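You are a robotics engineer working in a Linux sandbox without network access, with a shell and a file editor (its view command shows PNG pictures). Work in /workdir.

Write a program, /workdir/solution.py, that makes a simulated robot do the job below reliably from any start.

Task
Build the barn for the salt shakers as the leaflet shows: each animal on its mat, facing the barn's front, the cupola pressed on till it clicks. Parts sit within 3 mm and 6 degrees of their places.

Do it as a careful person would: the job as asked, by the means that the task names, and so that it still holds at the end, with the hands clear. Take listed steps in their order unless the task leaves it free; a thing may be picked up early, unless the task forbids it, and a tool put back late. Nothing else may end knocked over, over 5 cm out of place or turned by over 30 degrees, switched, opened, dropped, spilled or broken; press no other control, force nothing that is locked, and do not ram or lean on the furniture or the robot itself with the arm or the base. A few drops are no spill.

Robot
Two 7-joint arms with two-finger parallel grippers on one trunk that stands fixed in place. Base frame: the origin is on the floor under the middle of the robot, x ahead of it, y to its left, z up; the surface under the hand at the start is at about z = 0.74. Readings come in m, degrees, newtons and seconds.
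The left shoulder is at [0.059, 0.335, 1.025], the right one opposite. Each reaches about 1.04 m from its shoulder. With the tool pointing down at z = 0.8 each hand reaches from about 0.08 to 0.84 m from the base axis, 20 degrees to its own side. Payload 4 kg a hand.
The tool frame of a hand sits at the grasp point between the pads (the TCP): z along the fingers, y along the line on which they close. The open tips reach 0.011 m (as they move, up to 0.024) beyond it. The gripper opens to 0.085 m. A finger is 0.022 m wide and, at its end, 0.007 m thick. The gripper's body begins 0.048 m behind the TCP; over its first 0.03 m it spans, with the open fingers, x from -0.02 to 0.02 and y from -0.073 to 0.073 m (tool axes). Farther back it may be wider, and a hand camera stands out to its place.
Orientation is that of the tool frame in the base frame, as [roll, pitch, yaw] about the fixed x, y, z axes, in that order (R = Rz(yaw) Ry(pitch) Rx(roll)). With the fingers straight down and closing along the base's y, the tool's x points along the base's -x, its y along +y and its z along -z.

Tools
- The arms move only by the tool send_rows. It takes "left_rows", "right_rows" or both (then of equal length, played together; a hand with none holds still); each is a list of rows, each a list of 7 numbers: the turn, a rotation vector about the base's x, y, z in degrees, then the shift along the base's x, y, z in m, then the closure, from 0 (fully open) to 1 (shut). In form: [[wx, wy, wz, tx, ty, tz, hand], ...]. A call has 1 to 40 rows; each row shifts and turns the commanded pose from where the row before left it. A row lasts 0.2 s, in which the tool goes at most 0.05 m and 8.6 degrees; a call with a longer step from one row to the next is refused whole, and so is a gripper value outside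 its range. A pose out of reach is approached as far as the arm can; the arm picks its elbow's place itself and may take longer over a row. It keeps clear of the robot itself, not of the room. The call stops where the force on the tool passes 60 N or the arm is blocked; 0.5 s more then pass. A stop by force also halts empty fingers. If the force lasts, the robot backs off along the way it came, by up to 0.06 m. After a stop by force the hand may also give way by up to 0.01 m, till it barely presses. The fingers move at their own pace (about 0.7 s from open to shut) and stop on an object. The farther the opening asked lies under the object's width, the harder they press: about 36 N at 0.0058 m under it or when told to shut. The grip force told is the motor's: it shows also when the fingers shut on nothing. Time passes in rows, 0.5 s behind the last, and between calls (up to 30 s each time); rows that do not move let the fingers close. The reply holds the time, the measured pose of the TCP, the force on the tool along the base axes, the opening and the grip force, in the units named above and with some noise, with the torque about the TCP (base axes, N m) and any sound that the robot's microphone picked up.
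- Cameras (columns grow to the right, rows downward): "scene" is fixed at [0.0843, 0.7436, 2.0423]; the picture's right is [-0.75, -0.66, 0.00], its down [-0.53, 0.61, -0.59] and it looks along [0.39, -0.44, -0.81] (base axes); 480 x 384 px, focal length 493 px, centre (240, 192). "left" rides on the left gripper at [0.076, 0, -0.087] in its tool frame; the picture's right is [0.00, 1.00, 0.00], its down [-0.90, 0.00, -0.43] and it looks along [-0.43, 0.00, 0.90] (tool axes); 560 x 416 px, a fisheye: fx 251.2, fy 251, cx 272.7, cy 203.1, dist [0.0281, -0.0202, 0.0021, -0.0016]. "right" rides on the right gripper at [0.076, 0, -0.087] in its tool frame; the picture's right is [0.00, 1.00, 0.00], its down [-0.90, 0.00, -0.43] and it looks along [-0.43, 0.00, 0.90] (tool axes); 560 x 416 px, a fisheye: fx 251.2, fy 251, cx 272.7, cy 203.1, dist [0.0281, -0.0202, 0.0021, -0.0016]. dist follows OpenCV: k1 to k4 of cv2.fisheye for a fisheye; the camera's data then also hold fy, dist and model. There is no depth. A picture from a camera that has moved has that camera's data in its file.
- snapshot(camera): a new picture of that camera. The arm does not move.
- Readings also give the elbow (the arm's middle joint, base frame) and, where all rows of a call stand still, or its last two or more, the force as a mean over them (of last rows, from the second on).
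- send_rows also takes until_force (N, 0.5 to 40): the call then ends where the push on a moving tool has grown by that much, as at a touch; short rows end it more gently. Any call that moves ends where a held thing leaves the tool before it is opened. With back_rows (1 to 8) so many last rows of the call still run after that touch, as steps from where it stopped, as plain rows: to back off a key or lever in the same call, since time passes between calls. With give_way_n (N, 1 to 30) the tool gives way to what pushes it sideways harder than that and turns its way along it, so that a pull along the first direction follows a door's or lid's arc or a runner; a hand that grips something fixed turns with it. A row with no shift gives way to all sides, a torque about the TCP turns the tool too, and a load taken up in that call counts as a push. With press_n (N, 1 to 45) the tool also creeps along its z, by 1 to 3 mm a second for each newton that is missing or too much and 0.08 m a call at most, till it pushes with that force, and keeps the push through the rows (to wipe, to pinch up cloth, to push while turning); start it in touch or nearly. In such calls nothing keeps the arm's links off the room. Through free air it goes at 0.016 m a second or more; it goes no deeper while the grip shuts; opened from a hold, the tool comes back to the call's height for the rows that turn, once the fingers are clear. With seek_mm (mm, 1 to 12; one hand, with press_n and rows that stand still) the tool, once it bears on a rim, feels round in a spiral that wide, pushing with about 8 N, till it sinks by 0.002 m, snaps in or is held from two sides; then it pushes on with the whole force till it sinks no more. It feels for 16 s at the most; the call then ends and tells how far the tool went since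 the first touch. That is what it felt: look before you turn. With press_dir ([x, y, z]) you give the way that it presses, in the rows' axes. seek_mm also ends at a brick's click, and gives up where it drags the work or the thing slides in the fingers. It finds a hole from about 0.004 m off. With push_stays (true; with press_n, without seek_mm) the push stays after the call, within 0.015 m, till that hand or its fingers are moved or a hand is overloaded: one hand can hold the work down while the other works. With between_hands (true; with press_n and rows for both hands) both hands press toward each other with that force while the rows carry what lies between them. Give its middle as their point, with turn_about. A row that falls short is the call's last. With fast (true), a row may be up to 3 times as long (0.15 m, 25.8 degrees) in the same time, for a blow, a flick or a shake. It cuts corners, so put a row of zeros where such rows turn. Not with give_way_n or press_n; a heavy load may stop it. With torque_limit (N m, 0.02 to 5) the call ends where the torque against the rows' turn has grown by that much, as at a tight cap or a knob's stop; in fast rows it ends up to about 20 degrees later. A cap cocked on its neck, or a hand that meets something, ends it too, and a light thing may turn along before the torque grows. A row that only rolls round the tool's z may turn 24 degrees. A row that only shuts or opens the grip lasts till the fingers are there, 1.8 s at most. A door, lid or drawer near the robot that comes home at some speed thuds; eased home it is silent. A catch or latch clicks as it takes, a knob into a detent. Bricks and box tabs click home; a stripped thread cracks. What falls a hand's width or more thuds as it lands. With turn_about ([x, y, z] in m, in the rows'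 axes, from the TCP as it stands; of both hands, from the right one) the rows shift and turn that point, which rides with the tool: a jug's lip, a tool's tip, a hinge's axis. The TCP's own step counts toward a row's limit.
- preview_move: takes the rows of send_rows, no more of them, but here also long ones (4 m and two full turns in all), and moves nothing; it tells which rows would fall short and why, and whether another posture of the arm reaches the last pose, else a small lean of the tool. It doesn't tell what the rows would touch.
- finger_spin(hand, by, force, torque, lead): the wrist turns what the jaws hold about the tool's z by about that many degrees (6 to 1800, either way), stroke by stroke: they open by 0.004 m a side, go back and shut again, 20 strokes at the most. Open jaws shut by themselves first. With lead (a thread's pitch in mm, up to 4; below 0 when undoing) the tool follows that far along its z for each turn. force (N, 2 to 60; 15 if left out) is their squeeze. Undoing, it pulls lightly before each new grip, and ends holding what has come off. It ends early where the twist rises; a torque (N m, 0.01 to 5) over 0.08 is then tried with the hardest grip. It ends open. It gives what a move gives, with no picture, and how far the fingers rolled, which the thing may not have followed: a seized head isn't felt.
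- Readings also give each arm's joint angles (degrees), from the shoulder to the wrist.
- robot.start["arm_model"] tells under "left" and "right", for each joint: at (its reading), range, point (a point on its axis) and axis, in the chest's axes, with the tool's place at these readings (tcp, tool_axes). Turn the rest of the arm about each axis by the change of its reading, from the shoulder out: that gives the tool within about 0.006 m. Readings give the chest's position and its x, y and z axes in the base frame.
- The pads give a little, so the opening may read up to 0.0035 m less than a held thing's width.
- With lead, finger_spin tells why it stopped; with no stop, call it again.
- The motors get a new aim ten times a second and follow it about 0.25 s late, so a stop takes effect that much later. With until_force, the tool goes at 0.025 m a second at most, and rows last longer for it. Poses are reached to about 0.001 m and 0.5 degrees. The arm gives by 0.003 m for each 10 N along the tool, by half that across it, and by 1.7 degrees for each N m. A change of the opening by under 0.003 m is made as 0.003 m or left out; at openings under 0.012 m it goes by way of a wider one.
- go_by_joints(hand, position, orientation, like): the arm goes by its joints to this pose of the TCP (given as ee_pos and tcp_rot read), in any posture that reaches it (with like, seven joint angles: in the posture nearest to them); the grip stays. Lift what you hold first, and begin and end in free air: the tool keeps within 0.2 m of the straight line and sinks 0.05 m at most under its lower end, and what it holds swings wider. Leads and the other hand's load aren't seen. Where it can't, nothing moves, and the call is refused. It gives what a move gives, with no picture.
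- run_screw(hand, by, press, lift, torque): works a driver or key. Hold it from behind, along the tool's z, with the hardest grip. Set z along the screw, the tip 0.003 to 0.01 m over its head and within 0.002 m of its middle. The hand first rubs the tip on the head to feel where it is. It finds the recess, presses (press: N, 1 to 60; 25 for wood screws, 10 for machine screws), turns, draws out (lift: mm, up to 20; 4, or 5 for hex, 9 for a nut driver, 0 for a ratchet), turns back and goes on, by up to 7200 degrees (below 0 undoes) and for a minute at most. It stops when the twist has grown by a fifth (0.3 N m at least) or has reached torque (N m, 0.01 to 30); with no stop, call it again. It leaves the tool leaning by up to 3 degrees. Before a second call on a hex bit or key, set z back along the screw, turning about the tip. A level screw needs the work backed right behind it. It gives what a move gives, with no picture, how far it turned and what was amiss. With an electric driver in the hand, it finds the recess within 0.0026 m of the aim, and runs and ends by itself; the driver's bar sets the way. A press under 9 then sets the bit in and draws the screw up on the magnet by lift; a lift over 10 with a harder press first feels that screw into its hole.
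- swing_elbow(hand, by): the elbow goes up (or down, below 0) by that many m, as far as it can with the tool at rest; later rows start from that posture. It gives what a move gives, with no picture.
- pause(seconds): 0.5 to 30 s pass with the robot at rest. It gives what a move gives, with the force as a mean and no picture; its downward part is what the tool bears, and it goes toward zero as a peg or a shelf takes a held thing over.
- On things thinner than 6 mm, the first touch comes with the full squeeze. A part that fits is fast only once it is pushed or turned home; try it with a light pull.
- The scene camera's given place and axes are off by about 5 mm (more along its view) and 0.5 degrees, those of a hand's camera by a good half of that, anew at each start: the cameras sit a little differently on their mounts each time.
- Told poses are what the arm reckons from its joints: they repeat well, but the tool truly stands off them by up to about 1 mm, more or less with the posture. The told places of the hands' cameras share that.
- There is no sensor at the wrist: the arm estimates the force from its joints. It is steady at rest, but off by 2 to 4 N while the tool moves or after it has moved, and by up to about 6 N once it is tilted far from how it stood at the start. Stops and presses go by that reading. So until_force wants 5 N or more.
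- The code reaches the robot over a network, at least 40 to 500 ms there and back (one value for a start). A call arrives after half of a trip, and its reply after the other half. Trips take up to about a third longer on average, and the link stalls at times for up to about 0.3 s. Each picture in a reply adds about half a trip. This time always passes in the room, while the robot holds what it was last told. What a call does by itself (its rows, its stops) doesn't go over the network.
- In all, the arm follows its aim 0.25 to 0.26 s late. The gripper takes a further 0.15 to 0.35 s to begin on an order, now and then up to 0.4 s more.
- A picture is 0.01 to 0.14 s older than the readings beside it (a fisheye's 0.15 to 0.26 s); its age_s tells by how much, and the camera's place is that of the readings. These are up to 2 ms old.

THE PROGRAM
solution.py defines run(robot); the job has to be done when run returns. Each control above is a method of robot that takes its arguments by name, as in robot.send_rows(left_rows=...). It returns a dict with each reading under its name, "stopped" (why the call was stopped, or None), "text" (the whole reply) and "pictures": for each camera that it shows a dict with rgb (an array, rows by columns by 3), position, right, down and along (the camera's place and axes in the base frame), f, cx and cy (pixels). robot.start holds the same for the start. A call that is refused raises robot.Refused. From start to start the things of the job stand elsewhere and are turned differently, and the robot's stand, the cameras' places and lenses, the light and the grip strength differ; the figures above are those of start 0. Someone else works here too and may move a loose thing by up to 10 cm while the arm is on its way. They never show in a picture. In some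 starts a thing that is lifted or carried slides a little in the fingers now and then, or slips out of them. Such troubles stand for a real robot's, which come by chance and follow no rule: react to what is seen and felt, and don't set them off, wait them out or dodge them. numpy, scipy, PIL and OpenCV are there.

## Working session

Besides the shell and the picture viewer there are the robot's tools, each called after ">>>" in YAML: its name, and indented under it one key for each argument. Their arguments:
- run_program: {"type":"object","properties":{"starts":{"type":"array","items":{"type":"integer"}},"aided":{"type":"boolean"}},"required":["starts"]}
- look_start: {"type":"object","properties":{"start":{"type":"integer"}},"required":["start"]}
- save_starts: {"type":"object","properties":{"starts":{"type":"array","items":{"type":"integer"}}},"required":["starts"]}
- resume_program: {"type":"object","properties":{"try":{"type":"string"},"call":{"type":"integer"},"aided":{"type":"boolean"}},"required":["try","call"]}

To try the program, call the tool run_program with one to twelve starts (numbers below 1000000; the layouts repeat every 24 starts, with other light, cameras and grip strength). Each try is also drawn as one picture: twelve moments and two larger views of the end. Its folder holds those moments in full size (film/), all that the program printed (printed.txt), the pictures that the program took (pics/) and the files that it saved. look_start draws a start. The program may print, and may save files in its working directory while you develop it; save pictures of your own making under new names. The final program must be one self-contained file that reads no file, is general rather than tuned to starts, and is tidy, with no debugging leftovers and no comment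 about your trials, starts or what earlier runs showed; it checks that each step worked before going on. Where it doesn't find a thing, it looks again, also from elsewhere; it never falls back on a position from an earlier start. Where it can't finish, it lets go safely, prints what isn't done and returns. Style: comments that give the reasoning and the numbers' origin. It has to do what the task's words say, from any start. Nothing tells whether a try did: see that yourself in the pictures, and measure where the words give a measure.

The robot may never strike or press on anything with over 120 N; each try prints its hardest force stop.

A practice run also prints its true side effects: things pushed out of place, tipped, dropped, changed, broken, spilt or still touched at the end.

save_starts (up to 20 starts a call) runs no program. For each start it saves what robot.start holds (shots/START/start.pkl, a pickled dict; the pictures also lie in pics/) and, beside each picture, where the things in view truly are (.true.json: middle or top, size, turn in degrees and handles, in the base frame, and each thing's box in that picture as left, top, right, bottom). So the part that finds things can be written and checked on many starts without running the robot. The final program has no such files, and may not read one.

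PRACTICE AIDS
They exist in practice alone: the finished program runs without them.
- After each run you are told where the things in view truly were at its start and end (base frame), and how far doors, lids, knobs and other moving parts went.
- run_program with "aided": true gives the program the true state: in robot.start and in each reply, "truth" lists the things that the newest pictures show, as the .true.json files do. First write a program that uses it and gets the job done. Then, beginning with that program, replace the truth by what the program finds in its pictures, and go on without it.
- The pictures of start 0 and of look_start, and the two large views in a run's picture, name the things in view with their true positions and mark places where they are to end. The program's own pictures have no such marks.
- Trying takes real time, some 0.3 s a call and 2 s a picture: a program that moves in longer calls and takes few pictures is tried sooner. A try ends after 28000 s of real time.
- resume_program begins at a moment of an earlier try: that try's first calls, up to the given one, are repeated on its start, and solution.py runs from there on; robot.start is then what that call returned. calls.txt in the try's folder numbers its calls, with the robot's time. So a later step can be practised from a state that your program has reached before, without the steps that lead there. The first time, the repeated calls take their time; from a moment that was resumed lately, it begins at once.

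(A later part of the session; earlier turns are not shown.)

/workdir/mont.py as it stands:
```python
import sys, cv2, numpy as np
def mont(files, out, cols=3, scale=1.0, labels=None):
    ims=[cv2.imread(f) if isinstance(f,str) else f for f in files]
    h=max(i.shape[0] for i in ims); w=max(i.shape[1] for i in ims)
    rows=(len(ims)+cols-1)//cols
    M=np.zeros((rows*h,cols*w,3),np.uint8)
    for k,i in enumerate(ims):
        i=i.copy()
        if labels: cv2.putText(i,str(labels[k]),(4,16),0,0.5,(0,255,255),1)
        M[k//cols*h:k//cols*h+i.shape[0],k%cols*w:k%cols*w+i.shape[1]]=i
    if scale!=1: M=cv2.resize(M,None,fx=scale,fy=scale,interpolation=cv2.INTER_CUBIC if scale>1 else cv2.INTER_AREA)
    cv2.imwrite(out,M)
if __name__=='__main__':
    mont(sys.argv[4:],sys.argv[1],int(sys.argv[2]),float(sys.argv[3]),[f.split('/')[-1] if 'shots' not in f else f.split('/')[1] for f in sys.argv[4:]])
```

```bash
cd /workdir && cat src/c_vision.py src/d_search.py
```

```text
# ----------------------------------------------------------------------------
# Vision: draw the shapes where they are thought to be, and move them until the
# drawing's edges lie on the picture's. Edges are taken relative to the colours
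# around them, so that neither exposure nor colour cast changes them.
# ----------------------------------------------------------------------------

FISHEYE_REACH = 1.10    # rad off the axis at which the fisheye's round frame begins


class Picture:
    """A hand camera's picture, with the true pose of the camera and what rode on the hand."""

    def __init__(self, data, camera, riders, blur=0.9):
        self.rgb = np.float32(data["rgb"])
        self.lens = {key: data[key] for key in ("f", "fy", "cx", "cy", "dist")}
        self.camera, self.riders, self.blur = camera, riders, blur

    def pixels(self, rays):
        """Where rays (in the camera's axes) meet the picture, and whether they do."""
        lens = self.lens
        off = np.hypot(rays[..., 0], rays[..., 1]) + 1e-9
        angle = np.arctan2(off, rays[..., 2])
        bent = angle * np.polyval([*lens["dist"][::-1], 1], angle * angle) / off
        u, v = lens["f"] * bent * rays[..., 0] + lens["cx"] - 0.5, lens["fy"] * bent * rays[..., 1] + lens["cy"] - 0.5
        height, width = self.rgb.shape[:2]
        inside = (angle < FISHEYE_REACH) & (u > 1) & (v > 1) & (u < width - 2) & (v < height - 2)
        return np.float32(u), np.float32(v), inside

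    def shows(self, points):
        return self.pixels(apply(inv(self.camera), points))[2]


class View:
    """A pinhole camera with square pixels of `pitch` rad; pixel (0, 0) looks along (left, top, 1)."""

    def __init__(self, eye, pitch, left, top, width, height):
        self.eye, self.pitch, self.left, self.top = eye, pitch, left, top
        self.width, self.height = width, height
        self.x = np.float32(left + pitch * np.arange(width))[None, :]
        self.y = np.float32(top + pitch * np.arange(height))[:, None]

    def finer(self, times):
        inset = self.pitch * (1 - 1 / times) / 2
        return View(self.eye, self.pitch / times, self.left - inset, self.top - inset,
                    self.width * times, self.height * times)

    def rays(self):
        return np.dstack(np.broadcast_arrays(self.x, self.y, np.float32(1)))

    def window(self, points):
        """Rows and columns that cover points given in the view's axes, or None."""
        depth = points[:, 2]
        if depth.max() <= 1:
            return None
        if depth.min() <= 1:
            return slice(0, self.height), slice(0, self.width)
        at = (points[:, :2] / depth[:, None] - (self.left, self.top)) / self.pitch
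        (c0, r0), (c1, r1) = np.maximum(at.min(0), 0), np.minimum(at.max(0) + 1, (self.width, self.height))
        return (slice(int(r0), int(r1)), slice(int(c0), int(c1))) if int(c0) < int(c1) and int(r0) < int(r1) else None

    def take(self, picture):
        """The picture as this view would have taken it, and where it has any."""
        u, v, inside = picture.pixels(self.rays() @ np.float32(self.eye[:3, :3].T @ picture.camera[:3, :3]))
        shrink = self.pitch * picture.lens["f"]
        rgb = cv2.GaussianBlur(picture.rgb, (0, 0), 0.35 * shrink) if shrink > 1.5 else picture.rgb
        return cv2.remap(rgb, u, v, cv2.INTER_CUBIC, borderMode=cv2.BORDER_REPLICATE), inside


def aimed(origin, target):
    """A camera pose that looks at the target, with the world's up at the picture's top."""
    along = unit(target - origin)
    right = unit(np.cross(along + (1e-4, 0, 0), (0, 0, 1)))
    right = unit(right - along * (right @ along))
    return frame(origin, np.c_[right, np.cross(along, right), along])


def draw(view, things):
    """Colour, inverse depth and index (-1 for bare table) of the (shape, pose) things."""
    size = view.height, view.width
    colour, light = np.empty((*size, 3), np.float32), np.ones(size, np.float32)
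    colour[:] = TABLE_GREY
    near, owner = np.zeros(size, np.float32), np.full(size, -1, np.int16)
    for index, (shape, T) in enumerate(things):
        eye = inv(T) @ view.eye
        seen = inv(eye)
        if view.window(apply(seen, shape.corners)) is None:
            continue
        for solid in shape.solids:
            window = view.window(apply(seen, solid.corners))
            if window is None:
                continue
            x, y = view.x[:, window[1]], view.y[window[0]]
            if solid.paint:
                rows, columns = np.nonzero(owner[window] == index)
                points = np.c_[x[0, columns], y[rows, 0], np.ones(len(rows))] / near[window][rows, columns, None]
                inside = solid.outside(apply(eye, points)) < 0
                colour[window][rows[inside], columns[inside]] = solid.colour
                continue
            hit = solid.cast(eye, x, y)
            if hit is not None:
                ahead = hit[0] > near[window]
                near[window][ahead], owner[window][ahead], colour[window][ahead] = hit[0][ahead], index, solid.colour
                # The room is lit from above: in the pictures an upright face has 0.68 of a top's brightness.
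                light[window][ahead] = 0.68 + 0.32 * (hit[1](ahead) @ T[2, :3]) if shape.shaded else 1
    return colour * light[..., None], near, owner


# Brightness and two colour differences. Colour counts more, since shadows leave it alone.
OPPONENTS = np.float32([[1 / 3, 1 / 3, 1 / 3], [1.2, -1.2, 0], [0.5, 0.5, -1]])


def slopes(image):
    return [cv2.Sobel(image, cv2.CV_32F, *order, scale=1 / 8) for order in ((1, 0), (0, 1))]


def edges(rgb, blur):
    """Six gradients a pixel, scaled so that any clear edge has about the same strength."""
    level = cv2.blur(cv2.blur(rgb, (21, 21)), (21, 21)) + 25       # the 25 keeps grain out of the blacks
    g = np.dstack([(s / level) @ OPPONENTS.T for s in slopes(cv2.GaussianBlur(rgb, (0, 0), blur))])
    return g / np.sqrt(cv2.GaussianBlur((g * g).sum(2), (0, 0), 2.5) + 0.025 ** 2)[..., None]


def grown(mask, by):
    return cv2.dilate(np.uint8(mask), cv2.getStructuringElement(cv2.MORPH_ELLIPSE, (2 * by + 1,) * 2)) > 0


def framing(picture, things, coarseness):
    """A view that holds what a picture shows of some things, or None. Coarseness 1 keeps the picture's detail."""
    points = np.concatenate([apply(T, shape.skin(12)) for shape, T in things])
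    points = points[picture.shows(points)]
    if len(points) < 4:
        return None
    origin = picture.camera[:3, 3]
    towards = points - origin
    eye = aimed(origin, origin + (towards / np.linalg.norm(towards, axis=1, keepdims=True)).mean(0))
    local = apply(inv(eye), points)
    flat = np.clip(local[:, :2] / np.maximum(local[:, 2:], 1), -1.6, 1.6)
    pitch = coarseness / picture.lens["f"]
    margin = 8 * pitch + 0.02
    low, span = flat.min(0) - margin, np.ptp(flat, axis=0) + 2 * margin
    pitch = max(pitch, coarseness * math.sqrt(span.prod() / 150000))
    return View(eye, pitch, *low, *(int(s / pitch) for s in span))


class Match:
    """The drawn edges of some things in one picture, as 3D points that can be moved over it."""

    CELL = 7    # px; within a cell the drawn and the seen edges are taken to differ by one factor

    def __init__(self, picture, things, others, coarseness):
        self.count = 0
        view = self.view = framing(picture, things, coarseness)
        if view is None:
            return
        times = int(np.clip(math.sqrt(120000 / (view.width * view.height)), 1, 3))
        colour, near, owner = draw(view.finer(times), things + others + picture.riders)
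        size = view.width, view.height
        own = (owner >= 0) & (owner < len(things))
        own_near = cv2.resize(cv2.dilate(near * own, np.ones((times, times), np.uint8)), size, interpolation=cv2.INTER_NEAREST_EXACT)
        other_near = cv2.resize(near * ~own, size, interpolation=cv2.INTER_NEAREST_EXACT)
        rgb, inside = view.take(picture)
        # An edge moves with the surface in front. Where that is another thing's, it tells nothing of ours.
        spread = cv2.dilate(own_near, cv2.getStructuringElement(cv2.MORPH_ELLIPSE, (7, 7)))
        usable = (spread > 0) & ~grown((other_near > 1.04 * spread) & (spread > 0) | ~inside, 3)
        self.rgb, self.drawn = rgb, cv2.resize(colour, size, interpolation=cv2.INTER_AREA)
        self.seen = edges(rgb, 0.8)
        drawn = edges(self.drawn, math.hypot(0.8, picture.blur / (view.pitch * picture.lens["f"])))
        strength = cv2.GaussianBlur((drawn * drawn).sum(2), (0, 0), 1)
        rows, columns = np.nonzero(usable & (strength > 0.15))
        self.count = len(rows)
        if self.count == 0:
            return
        self.edges = drawn[rows, columns]
        self.slopes = np.stack([s[rows, columns] for s in slopes(drawn)], -1)
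        self.points = apply(view.eye, view.rays()[rows, columns] / spread[rows, columns, None])
        self.cells = np.unique(rows // self.CELL * 10000 + columns // self.CELL, return_inverse=True)[1]

    def compare(self, move):
        """The seen edges under the points after a move, and the points in the view's axes."""
        view = self.view
        local = apply(inv(view.eye) @ move, self.points)
        at = np.float32((local[:, :2] / local[:, 2:] - (view.left, view.top)) / view.pitch)
        at = np.pad(at, ((0, -len(at) % 64), (0, 0))).reshape(-1, 64, 2)
        seen = [cv2.remap(self.seen[..., k:k + 3], at, None, cv2.INTER_CUBIC) for k in (0, 3)]
        return np.dstack(seen).reshape(-1, 6)[:self.count], local

    def step(self, move, pivot):
        """Gauss-Newton's matrix and right side for a further shift and turn in the axes of `pivot`."""
        seen, local = self.compare(move)
        cells = self.cells
        both, drawn2, seen2 = (np.bincount(cells, (a * b).sum(1)) for a, b in
                               ((seen, self.edges), (self.edges, self.edges), (seen, seen)))
        gain = np.clip(both / drawn2, 0, 1.5)
        misfit = (seen2 - gain * both) / np.bincount(cells)
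        weight = (1 / (0.1 + np.maximum(misfit, 0)))[cells]
        gain = gain[cells]
        pivot = inv(self.view.eye) @ pivot
        axes = pivot[:3, :3].T
        motion = np.concatenate([np.broadcast_to(axes, (self.count, 3, 3)),
                                 np.cross(axes, (local - pivot[:3, 3])[:, None]) * (math.pi / 180)], 1)
        flow = (motion[..., :2] - motion[..., 2:] * (local[:, :2] / local[:, 2:])[:, None]) \
            / (local[:, 2, None, None] * self.view.pitch)
        J = (self.slopes @ flow.transpose(0, 2, 1) * (gain * np.sqrt(weight))[:, None, None]).reshape(-1, 6)
        residual = ((seen - gain[:, None] * self.edges) * np.sqrt(weight)[:, None]).ravel()
        return J.T @ J, -J.T @ residual, (flow * flow).sum(2).mean(0) ** 0.5

    def sums(self, move):
        seen = self.compare(move)[0]
        return np.array([(seen * self.edges).sum(), (self.edges ** 2).sum(), (seen ** 2).sum()])


class Fit:
    """What a fit found: the pose, how well its edges agree (-1 to 1), how many pixels
    took part, and the standard deviations (mm and degrees) that remain."""

    def __init__(self, T, score=0.0, count=0, doubt=np.full(6, np.inf)):
        self.pose, self.score, self.count, self.doubt = T, score, count, doubt


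ON_TABLE = (30, 30, 0, 0, 0, 30)
SHARED_PIXELS = 60      # neighbouring pixels err together: this many count as one measurement


def fit(parts, guess, pictures, others=(), freedom=ON_TABLE, axes=np.eye(3), levels=(3, 1.7, 1)):
    """Refine the pose of a rigid group of (shape, pose in the group) from coarse to fine. `freedom` holds
    the standard deviations of the guess: shifts along and turns about `axes`, 0 for what is known."""
    free = np.flatnonzero(freedom)
    prior = 1 / np.array(freedom, float)[free] ** 2
    T, gone = guess, np.zeros(6)
    for coarseness in levels:
        things = [(shape, T @ place) for shape, place in parts]
        matches = [m for m in (Match(p, things, list(others), coarseness) for p in pictures) if m.count > 20]
        if not matches:
            return Fit(T)
        drawn_at = inv(T)
        for _ in range(12):
            steps = [m.step(T @ drawn_at, frame(T[:3, 3], axes)) for m in matches]
            H = sum(s[0] for s in steps)[np.ix_(free, free)] / SHARED_PIXELS + np.diag(prior)
            delta = np.zeros(6)
            delta[free] = np.linalg.solve(H, sum(s[1] for s in steps)[free] / SHARED_PIXELS - prior * gone[free])
            pixels = max(norm(s[2] * delta) for s in steps)
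            delta *= min(1, 1.5 / (pixels + 1e-9))
            gone += delta
            T = frame(T[:3, 3] + axes @ delta[:3], spin(axes @ delta[3:]) @ T[:3, :3])
            if pixels < 0.03:
                break
    both, drawn2, seen2 = sum(m.sums(T @ drawn_at) for m in matches)
    doubt = np.zeros(6)
    doubt[free] = np.sqrt(np.diag(np.linalg.inv(H)))
    return Fit(T, both / math.sqrt(drawn2 * seen2 + 1e-9), sum(m.count for m in matches), doubt)


# ----------------------------------------------------------------------------
# Search: slide drawings of a thing over a picture that has been bent into a
# view straight down. Such a view changes slowly with the thing's distance from
# the point under the camera and not at all with its bearing, so one set of
# drawings serves a whole ring of tiles.
# ----------------------------------------------------------------------------

TILE = 80       # px; a drawing takes the middle half, which leaves half a tile to slide over


def overhead(origin, drop, grain, ahead, size):
    """A view straight down with pixels of `grain` mm at `drop` below, centred `ahead` along x."""
    half = grain * (size - 1) / 2
    return View(frame(origin, np.diag([1, -1, -1])), grain / drop, (ahead - half) / drop, -half / drop, size, size)


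def spectrum(edge_image, weight):
    return fft.rfft2(np.dstack([edge_image, weight]).transpose(2, 0, 1))


def unexplained(picture, view, known):
    """The picture's edges in a view, less those that the known things account for."""
    rgb, inside = view.take(picture)
    colour, _, owner = draw(view, known + picture.riders)
    seen, drawn = edges(rgb, 1.0), edges(colour, 1.2)
    both, drawn2 = (cv2.GaussianBlur((e * drawn).sum(2), (0, 0), 1.5) for e in (seen, drawn))
    seen -= np.clip(both / (drawn2 + 0.02), 0, 1.5)[..., None] * drawn
    return seen * ~grown(~inside | (owner >= len(known)), 2)[..., None]


class Pattern:
    """The looks of a group of (shape, pose) parts in one way of resting on the table."""

    def __init__(self, parts, rest):
        corners = np.concatenate([apply(rest @ place, shape.corners) for shape, place in parts])
        self.middle = (corners.min(0) + corners.max(0)) / 2
        self.radius = norm(np.ptp(corners, axis=0)) / 2
        self.parts, self.centred = parts, shifted(rest, -self.middle)
        self.grain = max(2.2, self.radius / 20)
        self.turns = 24 if self.radius < 60 else 40
        self.drawn = {}

    def drawings(self, drop, ahead):
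        """Spectra of the group's edges and outline, turned step by step, `ahead` of a camera."""
        if (drop, ahead) in self.drawn:
            return self.drawn[drop, ahead]
        view = overhead((0, 0, drop), drop, self.grain, ahead, TILE).finer(2)
        spectra = []
        for yaw in np.arange(self.turns) * 360 / self.turns:
            T = pose(ahead, yaw=yaw) @ self.centred
            colour, _, owner = draw(view, [(shape, T @ place) for shape, place in self.parts])
            e = edges(cv2.resize(colour, (TILE, TILE), interpolation=cv2.INTER_AREA), 1.1)
            spectra.append(spectrum(e / norm(e), np.float32(grown(owner[::2, ::2] >= 0, 2))).conj())
        return self.drawn.setdefault((drop, ahead), np.complex64(spectra))

    def sightings(self, picture, known, centre, reach):
        """(score, pose) of the best match in each tile of a picture within reach of a centre."""
        origin = picture.camera[:3, 3]
        drop, span = origin[2] - self.middle[2], self.grain * TILE / 2
        if drop < 60:
            return []
        # Look out to where the table is seen at 35 degrees.
        rings = int(min(1.4 * drop, norm(centre[:2] - origin[:2]) + reach) / span + 1.5)
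        size = (rings + 1) * TILE
        seen = unexplained(picture, overhead(origin, drop, self.grain, 0, size), known)
        shifts = np.arange(-TILE // 4, TILE // 4 + 1)
        found = []
        for ring in range(rings):
            bearings = math.ceil(2 * math.pi * (ring + 0.3)) if ring else 1
            for bearing in np.arange(bearings) * 360 / bearings:
                tile = pose(*origin[:2], self.middle[2], bearing) @ pose(ring * span)
                if norm(tile[:2, 3] - centre[:2]) > reach + 0.7 * span or not picture.shows(tile[:3, 3]):
                    continue
                turn = tile[:2, :2].T          # the picture's rows run against y
                start = (size - 1) / 2 + turn @ (np.array([ring * TILE / 2, 0]) - (TILE - 1) / 2)
                across, down = (cv2.warpAffine(seen[..., k:k + 3], np.c_[turn, start], (TILE, TILE),
                                               flags=cv2.INTER_LINEAR | cv2.WARP_INVERSE_MAP) for k in (0, 3))
                e = np.dstack([a * across + b * down for a, b in np.float32(turn.T)])
                product = spectrum(e, (e * e).sum(2)) * self.drawings(1.2 ** round(math.log(drop, 1.2)), ring * span)
                both, energy = (fft.irfft2(p)[:, shifts][:, :, shifts] for p in (product[:, :6].sum(1), product[:, 6]))
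                score = both / np.sqrt(np.abs(energy) + 20)
                step, row, column = np.unravel_index(score.argmax(), score.shape)
                T = tile @ pose(self.grain * shifts[column], -self.grain * shifts[row], yaw=step * 360 / self.turns)
                if norm(T[:2, 3] - centre[:2]) < reach:
                    found.append((float(score.max()), T @ self.centred))
        return found


def candidates(parts, rests, pictures, known, centre, reach):
    """Likely poses, best first: a sighting counts more where another picture agrees with it."""
    found = []
    for rest in rests:
        pattern = Pattern(parts, rest)
        found += [(score, index, T) for index, picture in enumerate(pictures)
                  for score, T in pattern.sightings(picture, known, centre, reach)]
    found = sorted(found, key=lambda f: -f[0])[:60]
    close = max(12, pattern.radius / 6)

    def backing(index, T):
        return max((s for s, i, U in found if i != index and norm(U[:3, 3] - T[:3, 3]) < close), default=0)
    kept = []
    for _, _, T in sorted(found, key=lambda f: -f[0] - 0.5 * backing(*f[1:])):
        if not any(np.all(np.less(apart(T, U), (close, 25))) for U in kept):
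            kept.append(T)
    return kept


def presence(things, pictures, others):
    """How well (-1 to 1) the things account for what the others leave unexplained where they stand."""
    sums = np.zeros(3)
    for picture in pictures:
        view = framing(picture, things, 1.5)
        if view is None:
            continue
        rgb, inside = view.take(picture)
        (without, _, hider), (colour, _, owner) = (draw(view, picture.riders + others + more) for more in ([], things))
        seen, without, drawn = edges(rgb, 0.8), edges(without, 1.1), edges(colour, 1.1)
        change = ((drawn - without) ** 2).sum(2) > 0.05
        change &= ~grown(~inside | (owner >= 0) & (owner < len(picture.riders)), 2)
        seen, drawn = (seen - 0.8 * without)[change], (drawn - without)[change]
        sums += (seen * drawn).sum(), (seen * seen).sum(), (drawn * drawn).sum()
    # The 25 is the strength of a few mm of edge: a scrap that happens to fit proves nothing.
    return sums[0] / math.sqrt((sums[1] + 25) * (sums[2] + 25))


def gap(things, others, step=4):
    """The least distance from the things' surfaces to the others, up to 50 mm; below 0 where they overlap."""
    least = 50.0
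    for shape, T in things:
        for other, U in others:
            relative = inv(U) @ T
            if norm(apply(relative, shape.middle) - other.middle) < shape.radius + other.radius + least:
                least = min(least, other.nearest(apply(relative, shape.skin(step)), least))
    return least
```

```bash
cd /workdir && cat dev/lab.py dev/survey_test.py dev/xlib.py dev/x5.py
```

```text
"dev helpers on top of the src pieces"
import glob,pickle,json,sys,time,os
os.environ.setdefault('OMP_NUM_THREADS','1'); os.environ.setdefault('OPENBLAS_NUM_THREADS','1')
sys.path.insert(0,'/workdir')
for _f in sorted(glob.glob('/workdir/src/*.py')): exec(compile(open(_f).read(),_f,'exec'))
from mont import mont
np.set_printoptions(precision=2,suppress=True,linewidth=200)
def told_cam(c):
    R=np.array([c['right'],c['down'],c['along']]).T; U,_,V=np.linalg.svd(R)
    return frame(np.array(c['position'])*1000,U@V)
def d6(d): return frame(d[:3],spin(np.array(d[3:6],float)))
def to6(T): return np.r_[T[:3,3],Rotation.from_matrix(T[:3,:3]).as_rotvec(degrees=True)]
def survey_pics(n): return pickle.load(open(glob.glob(f'/workdir/runs/00[89]_start{n}/shots.pkl')[0],'rb'))
def shots(r): return pickle.load(open(f'/workdir/runs/{r}/shots.pkl','rb'))
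def xyy(T): return np.array([*T[:3,3],heading(T)])
def view_of(pic,target,half,n):
    o=pic.camera[:3,3]; d=norm(target-o); p=2*half/d/n
    return View(aimed(o,np.array(target,float)),p,-p*(n-1)/2,-p*(n-1)/2,n,n)
def outline(view,things):
    col,near,own=draw(view,things)
    l=np.log(col+10); e=np.zeros(near.shape,bool)
    e[:,1:]|=(np.abs(l[:,1:]-l[:,:-1]).max(2)>0.07)|(np.abs(near[:,1:]-near[:,:-1])>0.02*near[:,1:]); e[1:]|=(np.abs(l[1:]-l[:-1]).max(2)>0.07)|(np.abs(near[1:]-near[:-1])>0.02*near[1:])
    return e,col
def overlay(pic,things,target,half,n=300,gamma=0.8,view=None,both=False,alpha=0.6):
    v=view or view_of(pic,target,half,n); rgb,_=v.take(pic); im=np.clip(255*(np.maximum(rgb,0)/255)**gamma,0,255)
    e,col=outline(v,things+pic.riders); raw=im.copy(); im[e]=im[e]*(1-alpha)+alpha*np.array([0,255,255])
    if both: im=np.vstack([raw,np.clip(255*(col/255)**gamma,0,255),im]) if both==2 else np.vstack([raw,im])
    return np.uint8(im[...,::-1])
def shape_fit(build,p0,sig,views,iters=6,times=2,verbose=True,step=None,blur=1.15,freeze=None):
    """build(p,k) -> (things, others, picture) for view k. views: list of View. sig: prior sd per parameter"""
    p=np.array(p0,float); sig=np.array(sig,float); free=np.flatnonzero(sig)
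    step=np.minimum(sig*0.3,np.where(sig>=8,2.0,0.3)) if step is None else np.array(step,float)
    def rend(p,k,full=False):
        th,ot,pic,v=build(p,k,views[k]); col,near,own=draw(v.finer(times),th+ot)
        e=edges(cv2.resize(col,(v.width,v.height),interpolation=cv2.INTER_AREA),blur)
        if not full: return e
        own=cv2.resize(own,(v.width,v.height),interpolation=cv2.INTER_NEAREST_EXACT); near=cv2.resize(near,(v.width,v.height),interpolation=cv2.INTER_NEAREST_EXACT)
        mine=(own>=0)&(own<len(th)); rgb,inside=v.take(pic); sp=cv2.dilate(near*mine,np.ones((7,7),np.uint8))
        return e,edges(rgb,0.8),(sp>0)&~grown(~inside|((near*~mine>1.04*sp)&(sp>0)),3)
    for it in range(iters):
        H=np.zeros((len(free),)*2); g=np.zeros(len(free)); S=np.zeros(3)
        for k in range(len(views)):
            e,s,m=rend(p,k,True); B=lambda a:cv2.GaussianBlur(a,(0,0),2.5)
            es,ee,ss=B((e*s).sum(2)),B((e*e).sum(2)),B((s*s).sum(2))
            gain=np.clip(es/(ee+0.02),0,1.3); w=1/(0.1+np.maximum(ss-gain*es,0)); m&=ee>0.05
            gw=(gain*np.sqrt(w))[m][:,None]; r=((s-gain[...,None]*e)[m]*np.sqrt(w[m])[:,None]).ravel()
            S+=[(e*s)[m].sum(),(e*e)[m].sum(),(s*s)[m].sum()]
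            J=np.zeros((len(free),len(r)),np.float32)
            for j,i in enumerate(free):
                if freeze and freeze(i,k): continue
                a=p.copy(); a[i]+=step[i]; b=p.copy(); b[i]-=step[i]
                J[j]=((rend(a,k)-rend(b,k))[m]*gw).ravel()/(2*step[i])
            H+=J@J.T; g+=J@r
        H=H/60+np.diag(1/sig[free]**2); g=g/60-(p-p0)[free]/sig[free]**2
        d=np.linalg.solve(H,g); d=np.clip(d*1.2,-4*step[free],4*step[free]); p[free]+=d
        if verbose: print(it,'score %.3f'%(S[0]/np.sqrt(S[1]*S[2])),'max step %.2f'%np.abs(d/step[free]).max(),flush=True)
    sd=np.zeros(len(p)); sd[free]=np.sqrt(np.diag(np.linalg.inv(H)))
    return p,sd
I4=np.eye(4); DOWN=pose(pitch=180)
CAL=pickle.load(open('/workdir/dev/calib.pkl','rb'))
CAL[(15,'right')]=np.load('/workdir/dev/c15r.npy')[:6]
def mk(c,n,blur=0.8):
    T=told_cam(c); w=c.get('width',0.0852)*1000; w=OPEN if w>84 else round(w)
    return Picture(c,T@d6(CAL[(n,c['hand'])]),[(gripper(w),T@inv(MOUNT))],blur)
def truth(S):
    o={}
    for c in S:
        for t in c.get('truth') or []:
            if t not in o.setdefault(t['name'],[]): o[t['name']].append(t)
    return o
def tpose(t,z): return pose(t['centre'][0]*1000,t['centre'][1]*1000,z,t['yaw'])
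import re
class Snip:
    "source with «value» or «value|sd» marks; the snippet must set PARTS=[(shape,pose)..]"
    def __init__(s,src):
        s.bits=re.split('«(.*?)»',src); m=[b.split('|') for b in s.bits[1::2]]
        s.p=np.array([float(a[0]) for a in m]); s.sig=np.array([float(a[1]) if len(a)>1 else 2. for a in m]); s.cache={}
    def text(s,p,nd=None,marks=False):
        b=list(s.bits)
        f=lambda v:repr(float(v)) if nd is None else ('%g'%(round(v,nd)+0))
        b[1::2]=[('«%s|%g»'%(f(v),g) if marks else f(v)) for v,g in zip(p,s.sig)]
        return ''.join(b)
    def make(s,p=None):
        p=s.p if p is None else p; k=p.tobytes()
        if k not in s.cache:
            if len(s.cache)>400: s.cache.clear()
            env=dict(globals()); exec(s.text(p),env); s.cache[k]=env['PARTS']
        return s.cache[k]
def snip_fit(sn,pics,poses,views,others=None,iters=4,times=2,blur=1.1):
    def build(p,k,v): return [(s,poses[k]@q) for s,q in sn.make(p)],(others[k] if others else [])+pics[k].riders,pics[k],v
    sn.p,sd=shape_fit(build,sn.p,sn.sig,views,iters=iters,times=times,blur=blur); return sd
def auto_view(pic,parts,T,c=1): return Match(pic,[(s,T@q) for s,q in parts],[],c).view
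def colours(pics,things_k,views):
    "median seen colour for each drawn colour, relative to the table/ref"
    acc={}
    for p,th,v in zip(pics,things_k,views):
        col,near,own=draw(v,th+p.riders); flat=draw(v,[(Shape(*s.solids,shaded=False),T) for s,T in th]+p.riders)[0]; rgb,ins=v.take(p)
        key=(flat@[65536,256,1]).astype(int)
        for k in np.unique(key):
            m=cv2.erode(np.uint8((key==k)&ins),np.ones((2,2),np.uint8))>0
            if m.sum()>3: acc.setdefault(k,[]).append(rgb[m]/(col[m]/flat[m]))
    return {(k>>16,(k>>8)&255,k&255):np.median(np.concatenate(v),0) for k,v in acc.items()}
def model_fit(name,pics,T0,rounds=2,freedom=(30,30,1,.5,.5,30),iters=2,times=1,others=None,joint=False,show=None):
    sn=Snip(open(f'/workdir/dev/s_{name}.txt').read())
    for r in range(rounds):
        if joint: poses=[fit(sn.make(),T0,pics,others or [],freedom=freedom).pose]*len(pics)
        else: poses=[fit(sn.make(),T0,[p],others or [],freedom=freedom).pose for p in pics]
        views=[auto_view(p,sn.make(),T) for p,T in zip(pics,poses)]
        sd=snip_fit(sn,pics,poses,views,others=[others]*len(pics) if others else None,iters=iters,times=times)
    print(sn.text(sn.p,1)); print(sd); print(np.mean([xyy(T) for T in poses],0),np.std([xyy(T) for T in poses],0))
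    open(f'/workdir/dev/s_{name}.out','w').write(sn.text(sn.p,2,True))
    th=[[(s,T@q) for s,q in sn.make()]+(others or []) for T in poses]
    c=colours(pics,th,views)
    for k,v in c.items(): print(tuple(map(int,k)),v.round())
    return sn,poses,th
def pix_ray(p,u,v):
    L=p.lens; x=(u+.5-L['cx'])/L['f']; y=(v+.5-L['cy'])/L['fy']; td=math.hypot(x,y); t=td
    for _ in range(8): t=td/np.polyval([*L['dist'][::-1],1],t*t)
    return p.camera[:3,:3]@[math.sin(t)*x/td,math.sin(t)*y/td,math.cos(t)]
def triang(obs):
    A=np.zeros((3,3)); b=np.zeros(3)
    for p,u,v in obs: d=pix_ray(p,u,v); P=np.eye(3)-np.outer(d,d); A+=P; b+=P@p.camera[:3,3]
    return np.linalg.solve(A,b)
def planar(p,T,w,h,res=0.25,step=10):
    "picture of the x-z plane of T"
    u=(np.arange(int(w/res))+.5)*res-w/2; v=h-(np.arange(int(h/res))+.5)*res
    P=np.dstack(np.broadcast_arrays(u[None],0*u[None],v[:,None])); U,V,ins=p.pixels(apply(inv(p.camera)@T,P))
    im=np.uint8(np.clip(255*(np.maximum(cv2.remap(p.rgb,U,V,cv2.INTER_CUBIC),0)/255)**.8,0,255))[...,::-1].copy()
    for x in range(-int(w/2/step)*step,int(w/2)+1,step):
        for z in range(0,h,step): cv2.drawMarker(im,(int((x+w/2)/res),int((h-z)/res)),(255,255,0),cv2.MARKER_CROSS,5 if x%50 or z%50 else 13,1)
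    return im
def layout(n):
    o=pickle.load(open(f'/workdir/dev/layouts/{n}.pkl','rb'))
    if n==2: o['vane']=pose(721,290,746.2,-114)@pose(0,8,roll=100)
    if n in(3,4,8,16): del o['leaflet']
    for k,v in RACK_PLACES.items(): o[k]=o['rack']@pose(*v)
    return o
def topmap(o,res=4,extra=()):
    H=20000; v=View(frame((650,0,740+H),np.array([[0,-1,0],[-1,0,0],[0,0,-1.]])),res/H,-700/H,-450/H,int(1400/res),int(900/res))
    im=np.uint8(np.clip(draw(v,[(SHAPES[k],T) for k,T in o.items()]+list(extra))[0][...,::-1],0,255)).copy()
    px=lambda x,y:(int((700-y)/res),int((1100-x)/res))
    for s in(1,-1): cv2.circle(im,px(59,335*s),int(720/res),(255,0,0),1)
    for x in range(300,1100,100): cv2.line(im,px(x,10),px(x,-10),(0,0,0),1+(x==500))
    return im
def mosaic(pics,res=4,z=740):
    X,Y=np.meshgrid(1250-res*np.arange(int(1150/res)),850-res*np.arange(int(1700/res)),indexing='ij'); P=np.dstack([X,Y,0*X+z]); out=np.zeros((*X.shape,3),np.float32); best=np.full(X.shape,1e9)
    for p in pics:
        L=apply(inv(p.camera),P); u,v,ins=p.pixels(L); d=np.linalg.norm(L,axis=2)+400*((v>225)&(abs(u-273)>40)|(v>330)); m=ins&(d<best)
        out[m]=cv2.remap(p.rgb,u,v,cv2.INTER_LINEAR)[m]; best[m]=d[m]
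    im=np.uint8(np.clip(out[...,::-1],0,255)).copy()
    for x in range(200,1300,100):
        for y in range(-800,900,100): cv2.circle(im,(int((850-y)/res),int((1250-x)/res)),1+(x==500 or y==0),(255,255,0),-1)
    return im
exec(open('dev/lab.py').read())
REST={'rack':pose(z=756),'base':pose(z=760),'loft':pose(z=750),'roof':pose(z=750),'leaflet':pose(z=746,roll=-30),**{k:pose(z=740) for k in ('owl','hen','pig','cupola','rabbit','cow')},'vane':pose(z=746.2,roll=100)}
TN={'base':'barn base','loft':'loft floor','roof':'barn roof','vane':'weather vane','cow':'farm cow shaker','pig':'farm pig shaker','rabbit':'farm rabbit shaker'}
P={k:[(SHAPES[k],I4)] for k in REST}; P['rack']+=[(SHAPES[k],pose(*v)) for k,v in RACK_PLACES.items()]
for n in map(int,sys.argv[1:]):
    S=survey_pics(n); pics=[mk(c,n) for c in S[:7]]; TR=truth(S); known=[]; out={}; line=[]; t0=time.time()
    for name in REST:
        C=candidates([(leaflet(150),I4)] if name=='leaflet' else P[name],[REST[name]],pics,known,np.array([600,0]),800)
        th=lambda T:[(s,T@q) for s,q in P[name]]
        C=list(itertools.islice((T for T in C if gap(th(T),known,8)>-8),4))
        F=[fit(P[name],T,pics,known,levels=(6,3,1.7) if name in('rack','leaflet') else (3,1.7)) for T in C]
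        for f in F: f.score=presence(th(f.pose),pics,known) if gap(th(f.pose),known,8)>-3 else 0
        f=max(F,key=lambda f:f.score)
        f2=max([g.score for g in F if apart(g.pose,f.pose)[0]>15],default=0)
        t=TR.get(TN.get(name),[None])[0]; e=''
        if t:
            c=apply(f.pose,{'cow':(0,-4.6,0),'pig':(0,-4,0),'rabbit':(0,-3,0),'vane':(0,0,8)}.get(name,(0,0,0)))
            e=' e%.0f/%.0f'%(norm(c[:2]-np.array(t['centre'][:2])*1000),(wrap(2*(heading(f.pose)-t['yaw']))/2 if name in('loft','roof') else wrap(heading(f.pose)-t['yaw'])))
        line.append('%s %d:%.2f|%.2f%s'%(name,F.index(f),f.score,f2,e)); out[name]=f.pose
        known+=[(s,f.pose@q) for s,q in P[name]]
    print(n,'%.0fs'%(time.time()-t0),'; '.join(line),flush=True); pickle.dump(out,open(f'dev/layouts/{n}.pkl','wb'))
import numpy as np, cv2, pickle, json
from scipy.spatial.transform import Rotation as Rot
CAM_P=np.array([0.076,0,-0.087]); 
a=np.radians(25.5)
CAM_R=np.array([[0,1,0],[-np.cos(a),0,-np.sin(a)],[-np.sin(a),0,np.cos(a)]]).T
class X:
    def __init__(s,robot):
        s.r=robot; s.last=robot.start; s.grip={'left':0.,'right':0.}; s.n=0; s.log=[]
    def pose(s,h):
        return np.array(s.last[h+'_ee_pos']), Rot.from_euler('xyz',s.last[h+'_tcp_rot'],degrees=True).as_matrix()
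    def send(s,h,rows,**kw):
        s.last=s.r.send_rows(**{h+'_rows':[list(map(float,x)) for x in rows]},**kw)
        if s.last['stopped']: print('STOPPED',s.last['stopped'])
        return s.last
    def move(s,h,p,R=None,step=0.04,ang=8,**kw):
        p0,R0=s.pose(h)
        if R is None: R=R0
        w=Rot.from_matrix(R@R0.T).as_rotvec(degrees=True); d=np.array(p)-p0
        n=int(max(1,np.ceil(np.linalg.norm(d)/step),np.ceil(np.linalg.norm(w)/ang)))
        rows=[[*(w/n),*(d/n),s.grip[h]]]*n
        while rows:
            s.send(h,rows[:40],**kw); rows=rows[40:]
            if s.last['stopped']: break
        p1,R1=s.pose(h)
        print(h,'err mm',np.round((p1-p)*1e3,1),'deg',np.round(Rot.from_matrix(R1@R.T).as_rotvec(degrees=True),2),'q',s.last[h+'_joint angles'],'F',s.last[h+'_ft_force'],'t',s.last['time'])
        return s.last
    def hand(s,h,g):
        s.grip[h]=g; s.send(h,[[0,0,0,0,0,0,g]])
        print(h,'grip',g,s.last[h+'_width'],s.last[h+'_finger_force'],s.last['time'])
    def snap(s,h,tag=''):
        s.r.pause(seconds=0.5)
        r=s.r.snapshot(camera=h)
        d=dict(r['pictures'][h]); d['tag']=tag; d['hand']=h
        d['pose']=s.pose(h); d['width']=s.last[h+'_width']; d['truth']=r.get('truth')
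        s.log.append(d); pickle.dump(s.log,open('shots.pkl','wb'))
        return d
    def look(s,h,target,along,dist,down,tag=''):
        along=np.array(along,float); along/=np.linalg.norm(along)
        down=np.array(down,float); down-=along*(down@along); down/=np.linalg.norm(down)
        Rc=np.array([np.cross(down,along),down,along]).T
        R=Rc@CAM_R.T
        p=np.array(target)-along*dist-R@CAM_P
        s.move(h,p,R); return s.snap(h,tag)
def down(yaw):
    "yaw 0: camera on the robot's side, closing along y"
    return Rot.from_euler('xyz',[180,0,180+yaw],degrees=True).as_matrix()
def ori(yaw,lean=0,side=0):
    return (Rot.from_euler('z',yaw,degrees=True)*Rot.from_euler('y',-lean,degrees=True)*Rot.from_euler('x',side,degrees=True)).as_matrix()@down(0)
class Y(X):
    def __init__(s,robot):
        super().__init__(robot); s.cmd={}; s.v=False; s.ang={'left':np.zeros(3),'right':np.zeros(3)}
    def go(s,h,p,yaw=None,lean=0,side=0,about=None,step=0.04,rest=0,**kw):
        "about: interpolate the offset from this point in the yawed frame"
        p0,R0=s.cmd.get(h) or s.pose(h); a0=s.ang[h]; a1=np.array([a0[0] if yaw is None else yaw,lean,side],float); p=np.array(p,float)
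        n=int(max(1,np.ceil(np.linalg.norm(p-p0)/step),np.ceil(np.linalg.norm(a1-a0)/7.5)))
        rows=[];pp,Rp=p0,R0
        for i in range(1,n+1):
            t=i/n; a=a0+(a1-a0)*t; R=ori(*a); q=p0+(p-p0)*t
            if about is not None:
                Z=lambda y:Rot.from_euler('z',y,degrees=True).as_matrix()
                q=about+Z(a[0])@((1-t)*Z(-a0[0])@(p0-about)+t*Z(-a1[0])@(p-about))
            rows.append([*Rot.from_matrix(R@Rp.T).as_rotvec(degrees=True),*(q-pp),s.grip[h]]); pp,Rp=q,R
        rows+=[[0,0,0,0,0,0,s.grip[h]]]*rest
        while rows:
            s.send(h,rows[:40],**kw); rows=rows[40:]
            if s.last['stopped']: break
        s.ang[h]=a1; s.cmd[h]=None if s.last['stopped'] else (pp,Rp)
        p1,R1=s.pose(h)
        if np.linalg.norm(p1-p)>0.003: s.cmd[h]=None
        if s.v or np.linalg.norm(p1-p)>0.0015: print(h,np.round(p,3),a1,'err',np.round((p1-p)*1e3,1),np.round(Rot.from_matrix(R1@Rp.T).as_rotvec(degrees=True),1),'q',s.last[h+'_joint angles'],'F',s.last[h+'_ft_force'],'t',s.last['time'])
    def view(s,h,T,yaw,lean,dist,off=0,tag='',orbit=True):
        "target off degrees above the optical axis (away from the fingers)"
        R=ori(yaw,lean); T=np.array(T,float)
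        d=R@CAM_R@np.array([0,-np.sin(np.radians(off)),np.cos(np.radians(off))])
        s.go(h,T-d*dist-R@CAM_P,yaw,lean,about=T if orbit else None,rest=2); return s.snap(h,tag)
    def snap(s,h,tag=''):
        r=s.r.snapshot(camera=h); r=s.r.snapshot(camera=h) if False else r
        if h+'_ee_pos' in r: s.last=r
        d=dict(r['pictures'][h]); d['tag']=tag; d['hand']=h
        d['pose']=s.pose(h); d['width']=s.last[h+'_width']; d['truth']=r.get('truth'); d['q']=s.last[h+'_joint angles']
        s.log.append(d)
        return d
    def save(s): pickle.dump(s.log,open('shots.pkl','wb'))
def run(robot):
    x=Y(robot)
    tr={}
    def snap(h,tag):
        d=x.snap(h,tag)
        for t in d['truth'] or []: tr[t['name']]=t
    x.go('left',[0.50,0.36,1.04],0,0,rest=3)
    x.go('right',[0.50,-0.36,1.04],0,0,rest=3)
    snap('left','L0'); snap('right','R0')
    x.go('right',[0.68,-0.33,1.05],0,15,rest=4); snap('right','R1')
    x.go('right',[0.66,-0.03,1.05],0,20,rest=4); snap('right','R2')
    x.go('right',[0.50,-0.03,1.04],0,0,rest=4); snap('right','R3')
    x.go('right',[0.45,-0.38,1.04],0,0)
    x.go('left',[0.64,0.28,1.07],0,15,rest=4); snap('left','L1')
    x.go('left',[0.52,0.12,1.04],0,0,rest=4); snap('left','L2')
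    if 'back wall' in tr:
        t=tr['back wall']; c=np.array(t['centre']); a=t['yaw']+90
        f=np.array([np.cos(np.radians(a)),np.sin(np.radians(a)),0]); l=np.array([-f[1],f[0],0])
        a=max(a,-15)
        for k in (-0.08,0.02):
            p=c-0.03*f+k*l; p[2]=1.0
            x.go('left',p,a,45,rest=3); snap('left','leaf')
    x.save()
```

View /workdir/start0/pics/000_scene.png

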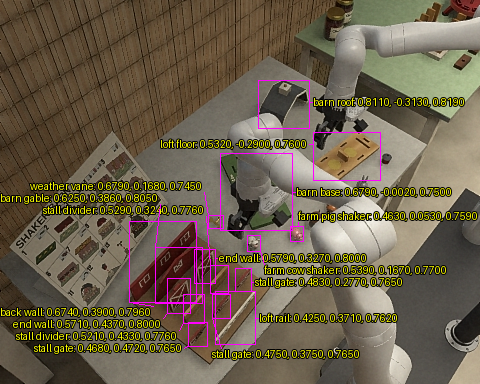

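```bash
cd /workdir && ls runs runs/007_start15 v start0/pics && cat runs/007_start15/calls.txt | head -20 && cat dev/x4.py
```

```text
runs:
002_start1
004_start0
005_start15
006_start15
007_start15
007_start39
008_start0
008_start1
008_start10
008_start11
008_start2
008_start3
008_start4
008_start5
008_start6
008_start7
008_start8
008_start9
009_start12
009_start13
009_start14
009_start15
009_start16
009_start17
009_start18
009_start19
009_start20
009_start21
009_start22
009_start23

runs/007_start15:
calls.txt
film
film.png
pics
printed.txt
solution.py

start0/pics:
000_left.json
000_left.png
000_right.json
000_right.png
000_scene.json
000_scene.png

v:
a.png
b.png
c.png
cow.png
cupola.png
d.png
e.png
f.png
f1.log
f2.log
hen.png
owl.png
pig.png
rabbit.png
rack.log
1 7.8 s send_rows
2 13.2 s send_rows
3 15.9 s send_rows
4 16.0 s snapshot
5 19.5 s send_rows
6 19.6 s snapshot
7 21.4 s send_rows
8 21.5 s snapshot
9 23.0 s send_rows
10 23.2 s snapshot
11 24.5 s send_rows
12 24.6 s snapshot
13 25.9 s send_rows
14 28.0 s send_rows
15 29.8 s send_rows
16 30.0 s snapshot
17 31.5 s send_rows
18 32.7 s send_rows
19 34.1 s send_rows
20 37.8 s send_rows
def Z(a): return Rot.from_euler('z',a,degrees=True).as_matrix()
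def run(robot):
    x=Y(robot)
    B=np.array([0.56,-0.0453,0.76]); RB=Z(-84.0)
    def tr(*names):
        for t in robot.snapshot(camera='left').get('truth',[]):
            if t['name'] in names: print('   ',t['name'],t['centre'],t['yaw'],t['tilt'])
    def rd(h='left'): return (np.round(x.pose(h)[0]*1e3,1).tolist(),x.last[h+'_ft_force'],x.last[h+'_width'])
    if abs(robot.start['left_ee_pos'][0]-0.5092)<1e-4 and abs(robot.start['pictures']['left']['rgb'].mean()-MEAN)<1:
        h='left'; S=np.array([0.52,0.1,1.0])
        x.go('right',[0.5,-0.3,1.05],-270)
        x.go(h,S,180)
        x.view('right',S+[0,0,0.02],-270,55,0.22,10,'grip',orbit=False)
        x.go(h,S,270,rest=2); x.snap('right','grip')
        for g in (0.5,0.75,0.93): x.hand(h,g); x.snap('right','grip')
        K=np.array([0.662,0.27,0]); RK=Z(-96.2)
        x.hand(h,0.68)
        parts=(('back',[0.662,0.270],0.845,[0,.046],0),('end',[0.5567,0.2253],0.845,[-.1247,.0045],90),('div',[0.507,0.2308],0.806,[-.0416,.0045],90),('gate',[0.463,0.2912],0.784,[0,-.0395],0),('gable',[0.6123,0.2752],0.855,None,0),('rail',[0.4133,0.2965],0.778,None,0))
        for name,p,top,slot,turn in parts:
            zg=top+0.004
            x.go(h,[*p,0.93],264); x.go(h,[*p,zg],264,step=0.025,rest=2); x.snap(h,name+'_pre'); x.hand(h,1); z0=x.pose(h)[0][2]
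            x.go(h,[*p,zg+0.02],264,step=0.007); x.go(h,[*p,1.0],264)
            H=S+[0,0.03,(zg-0.746)*0.7]
            x.go(h,H,180,rest=2); x.snap('right',name); x.snap(h,name+'_held')
            if name in ('end','gate','back'): x.go(h,H,225 if name=='back' else 270,rest=2); x.snap('right',name)
            if slot is not None:
                q=B+RB@np.array([*slot,0]); yaw=276-turn
                x.go(h,[*q[:2],1.0],yaw); x.go(h,[*q[:2],zg+0.02],yaw,rest=2); x.snap(h,name+'_hover'); print(name,'hover',rd())
                x.go(h,[*q[:2],zg-0.004],yaw,step=0.003,until_force=8); print(name,'z0',z0,rd(),x.last['text'].split('\n')[0] if x.last['stopped'] else '')
                x.last=robot.pause(seconds=0.5); print(rd()); x.hand(h,0.82); x.go(h,[*q[:2],0.93],yaw); x.hand(h,0.68)
            else:
                x.go(h,[*p,1.0],264); x.go(h,[*p,zg+0.015],264); x.go(h,[*p,zg-0.004],264,step=0.003,until_force=8); print(name,'z0',z0,rd()); x.hand(h,0.68); x.go(h,[*p,0.93],264)
        x.go(h,[0.5,0.3,1.05],270)
        h='right'; p=[0.707,-0.353]
        x.go(h,[0.6,-0.35,1.05],-193); x.go(h,[*p,0.95],-193); x.go(h,[*p,0.896],-193,step=0.02,rest=2); x.snap(h,'roof_pre'); x.hand(h,1)
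        x.go(h,[*p,1.0],-193); x.go(h,[0.52,-0.15,1.1],-270,rest=2); x.snap(h,'roof_held')
        x.view('left',[0.52,-0.15,1.0],270,55,0.24,10,'roof',orbit=False)
        x.go(h,[0.52,-0.2,1.1],-225,rest=2); x.snap('left','roof')
        x.go(h,[0.52,-0.24,1.1],-180,rest=2); x.snap('left','roof'); x.last=robot.pause(seconds=1); print('roof',rd(h))
        x.go(h,[*p,0.98],-193); x.go(h,[*p,0.89],-193,until_force=6); print(rd(h)); x.hand(h,0); x.go(h,[*p,0.98],-193)
    else:
        h='left'; x.go('right',[0.45,-0.4,1.05],0)
        for g,F in ((0.1,8),(0.1,20),(1,15)):
            q=B+RB@np.array([0,-0.024 if g<1 else 0,0]); x.hand(h,g); x.go(h,[*q[:2],0.80],6,rest=2)
            x.go(h,[*q[:2],0.765],6,step=0.003,until_force=6); print('touch',g,rd())
            x.send(h,[[0,0,0,0,0,0,g]]*5,press_n=F); print('press',rd())
            x.send(h,[[0,0,0,0.003,0,0,g]]*7,press_n=F); print('drag',rd()); tr('barn base')
            x.send(h,[[0,0,-1.5,0,0,0,g]]*6,press_n=F); print('turn',rd()); tr('barn base')
            x.send(h,[[0,0,1.5,0,0,0,g]]*6+[[0,0,0,-0.003,0,0,g]]*7,press_n=F); print('back',rd()); tr('barn base')
            x.cmd[h]=None; x.go(h,[*q[:2],0.82],6,rest=2)
        t=[t for t in robot.snapshot(camera='left')['truth'] if t['name']=='barn base'][0]
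        q=np.array(t['centre'])+RB@np.array([0,0.0045,0]); yaw=t['yaw']+90
        x.hand(h,0.105); x.v=True; x.go(h,[*q[:2],0.79],yaw,rest=2); x.go(h,[*q[:2],0.79],yaw,rest=2); x.snap(h,'slots')
        x.go(h,[*q[:2],0.76],yaw,step=0.002,until_force=6); print('slots',rd())
        x.hand(h,1); x.last=robot.pause(seconds=1); print(rd()); p=x.pose(h)[0]
        x.go(h,p+[0,0,0.03],yaw,step=.006); x.last=robot.pause(seconds=1); print('lifted',rd()); tr('barn base')
        x.go(h,p+[0,0,0.03],yaw+10,step=.006); tr('barn base')
        x.go(h,p+[0,0,0.001],yaw,step=.006); x.hand(h,0.105); x.go(h,p+[0,0,0.05],yaw); tr('barn base')
    x.save()
MEAN=94.814370
```

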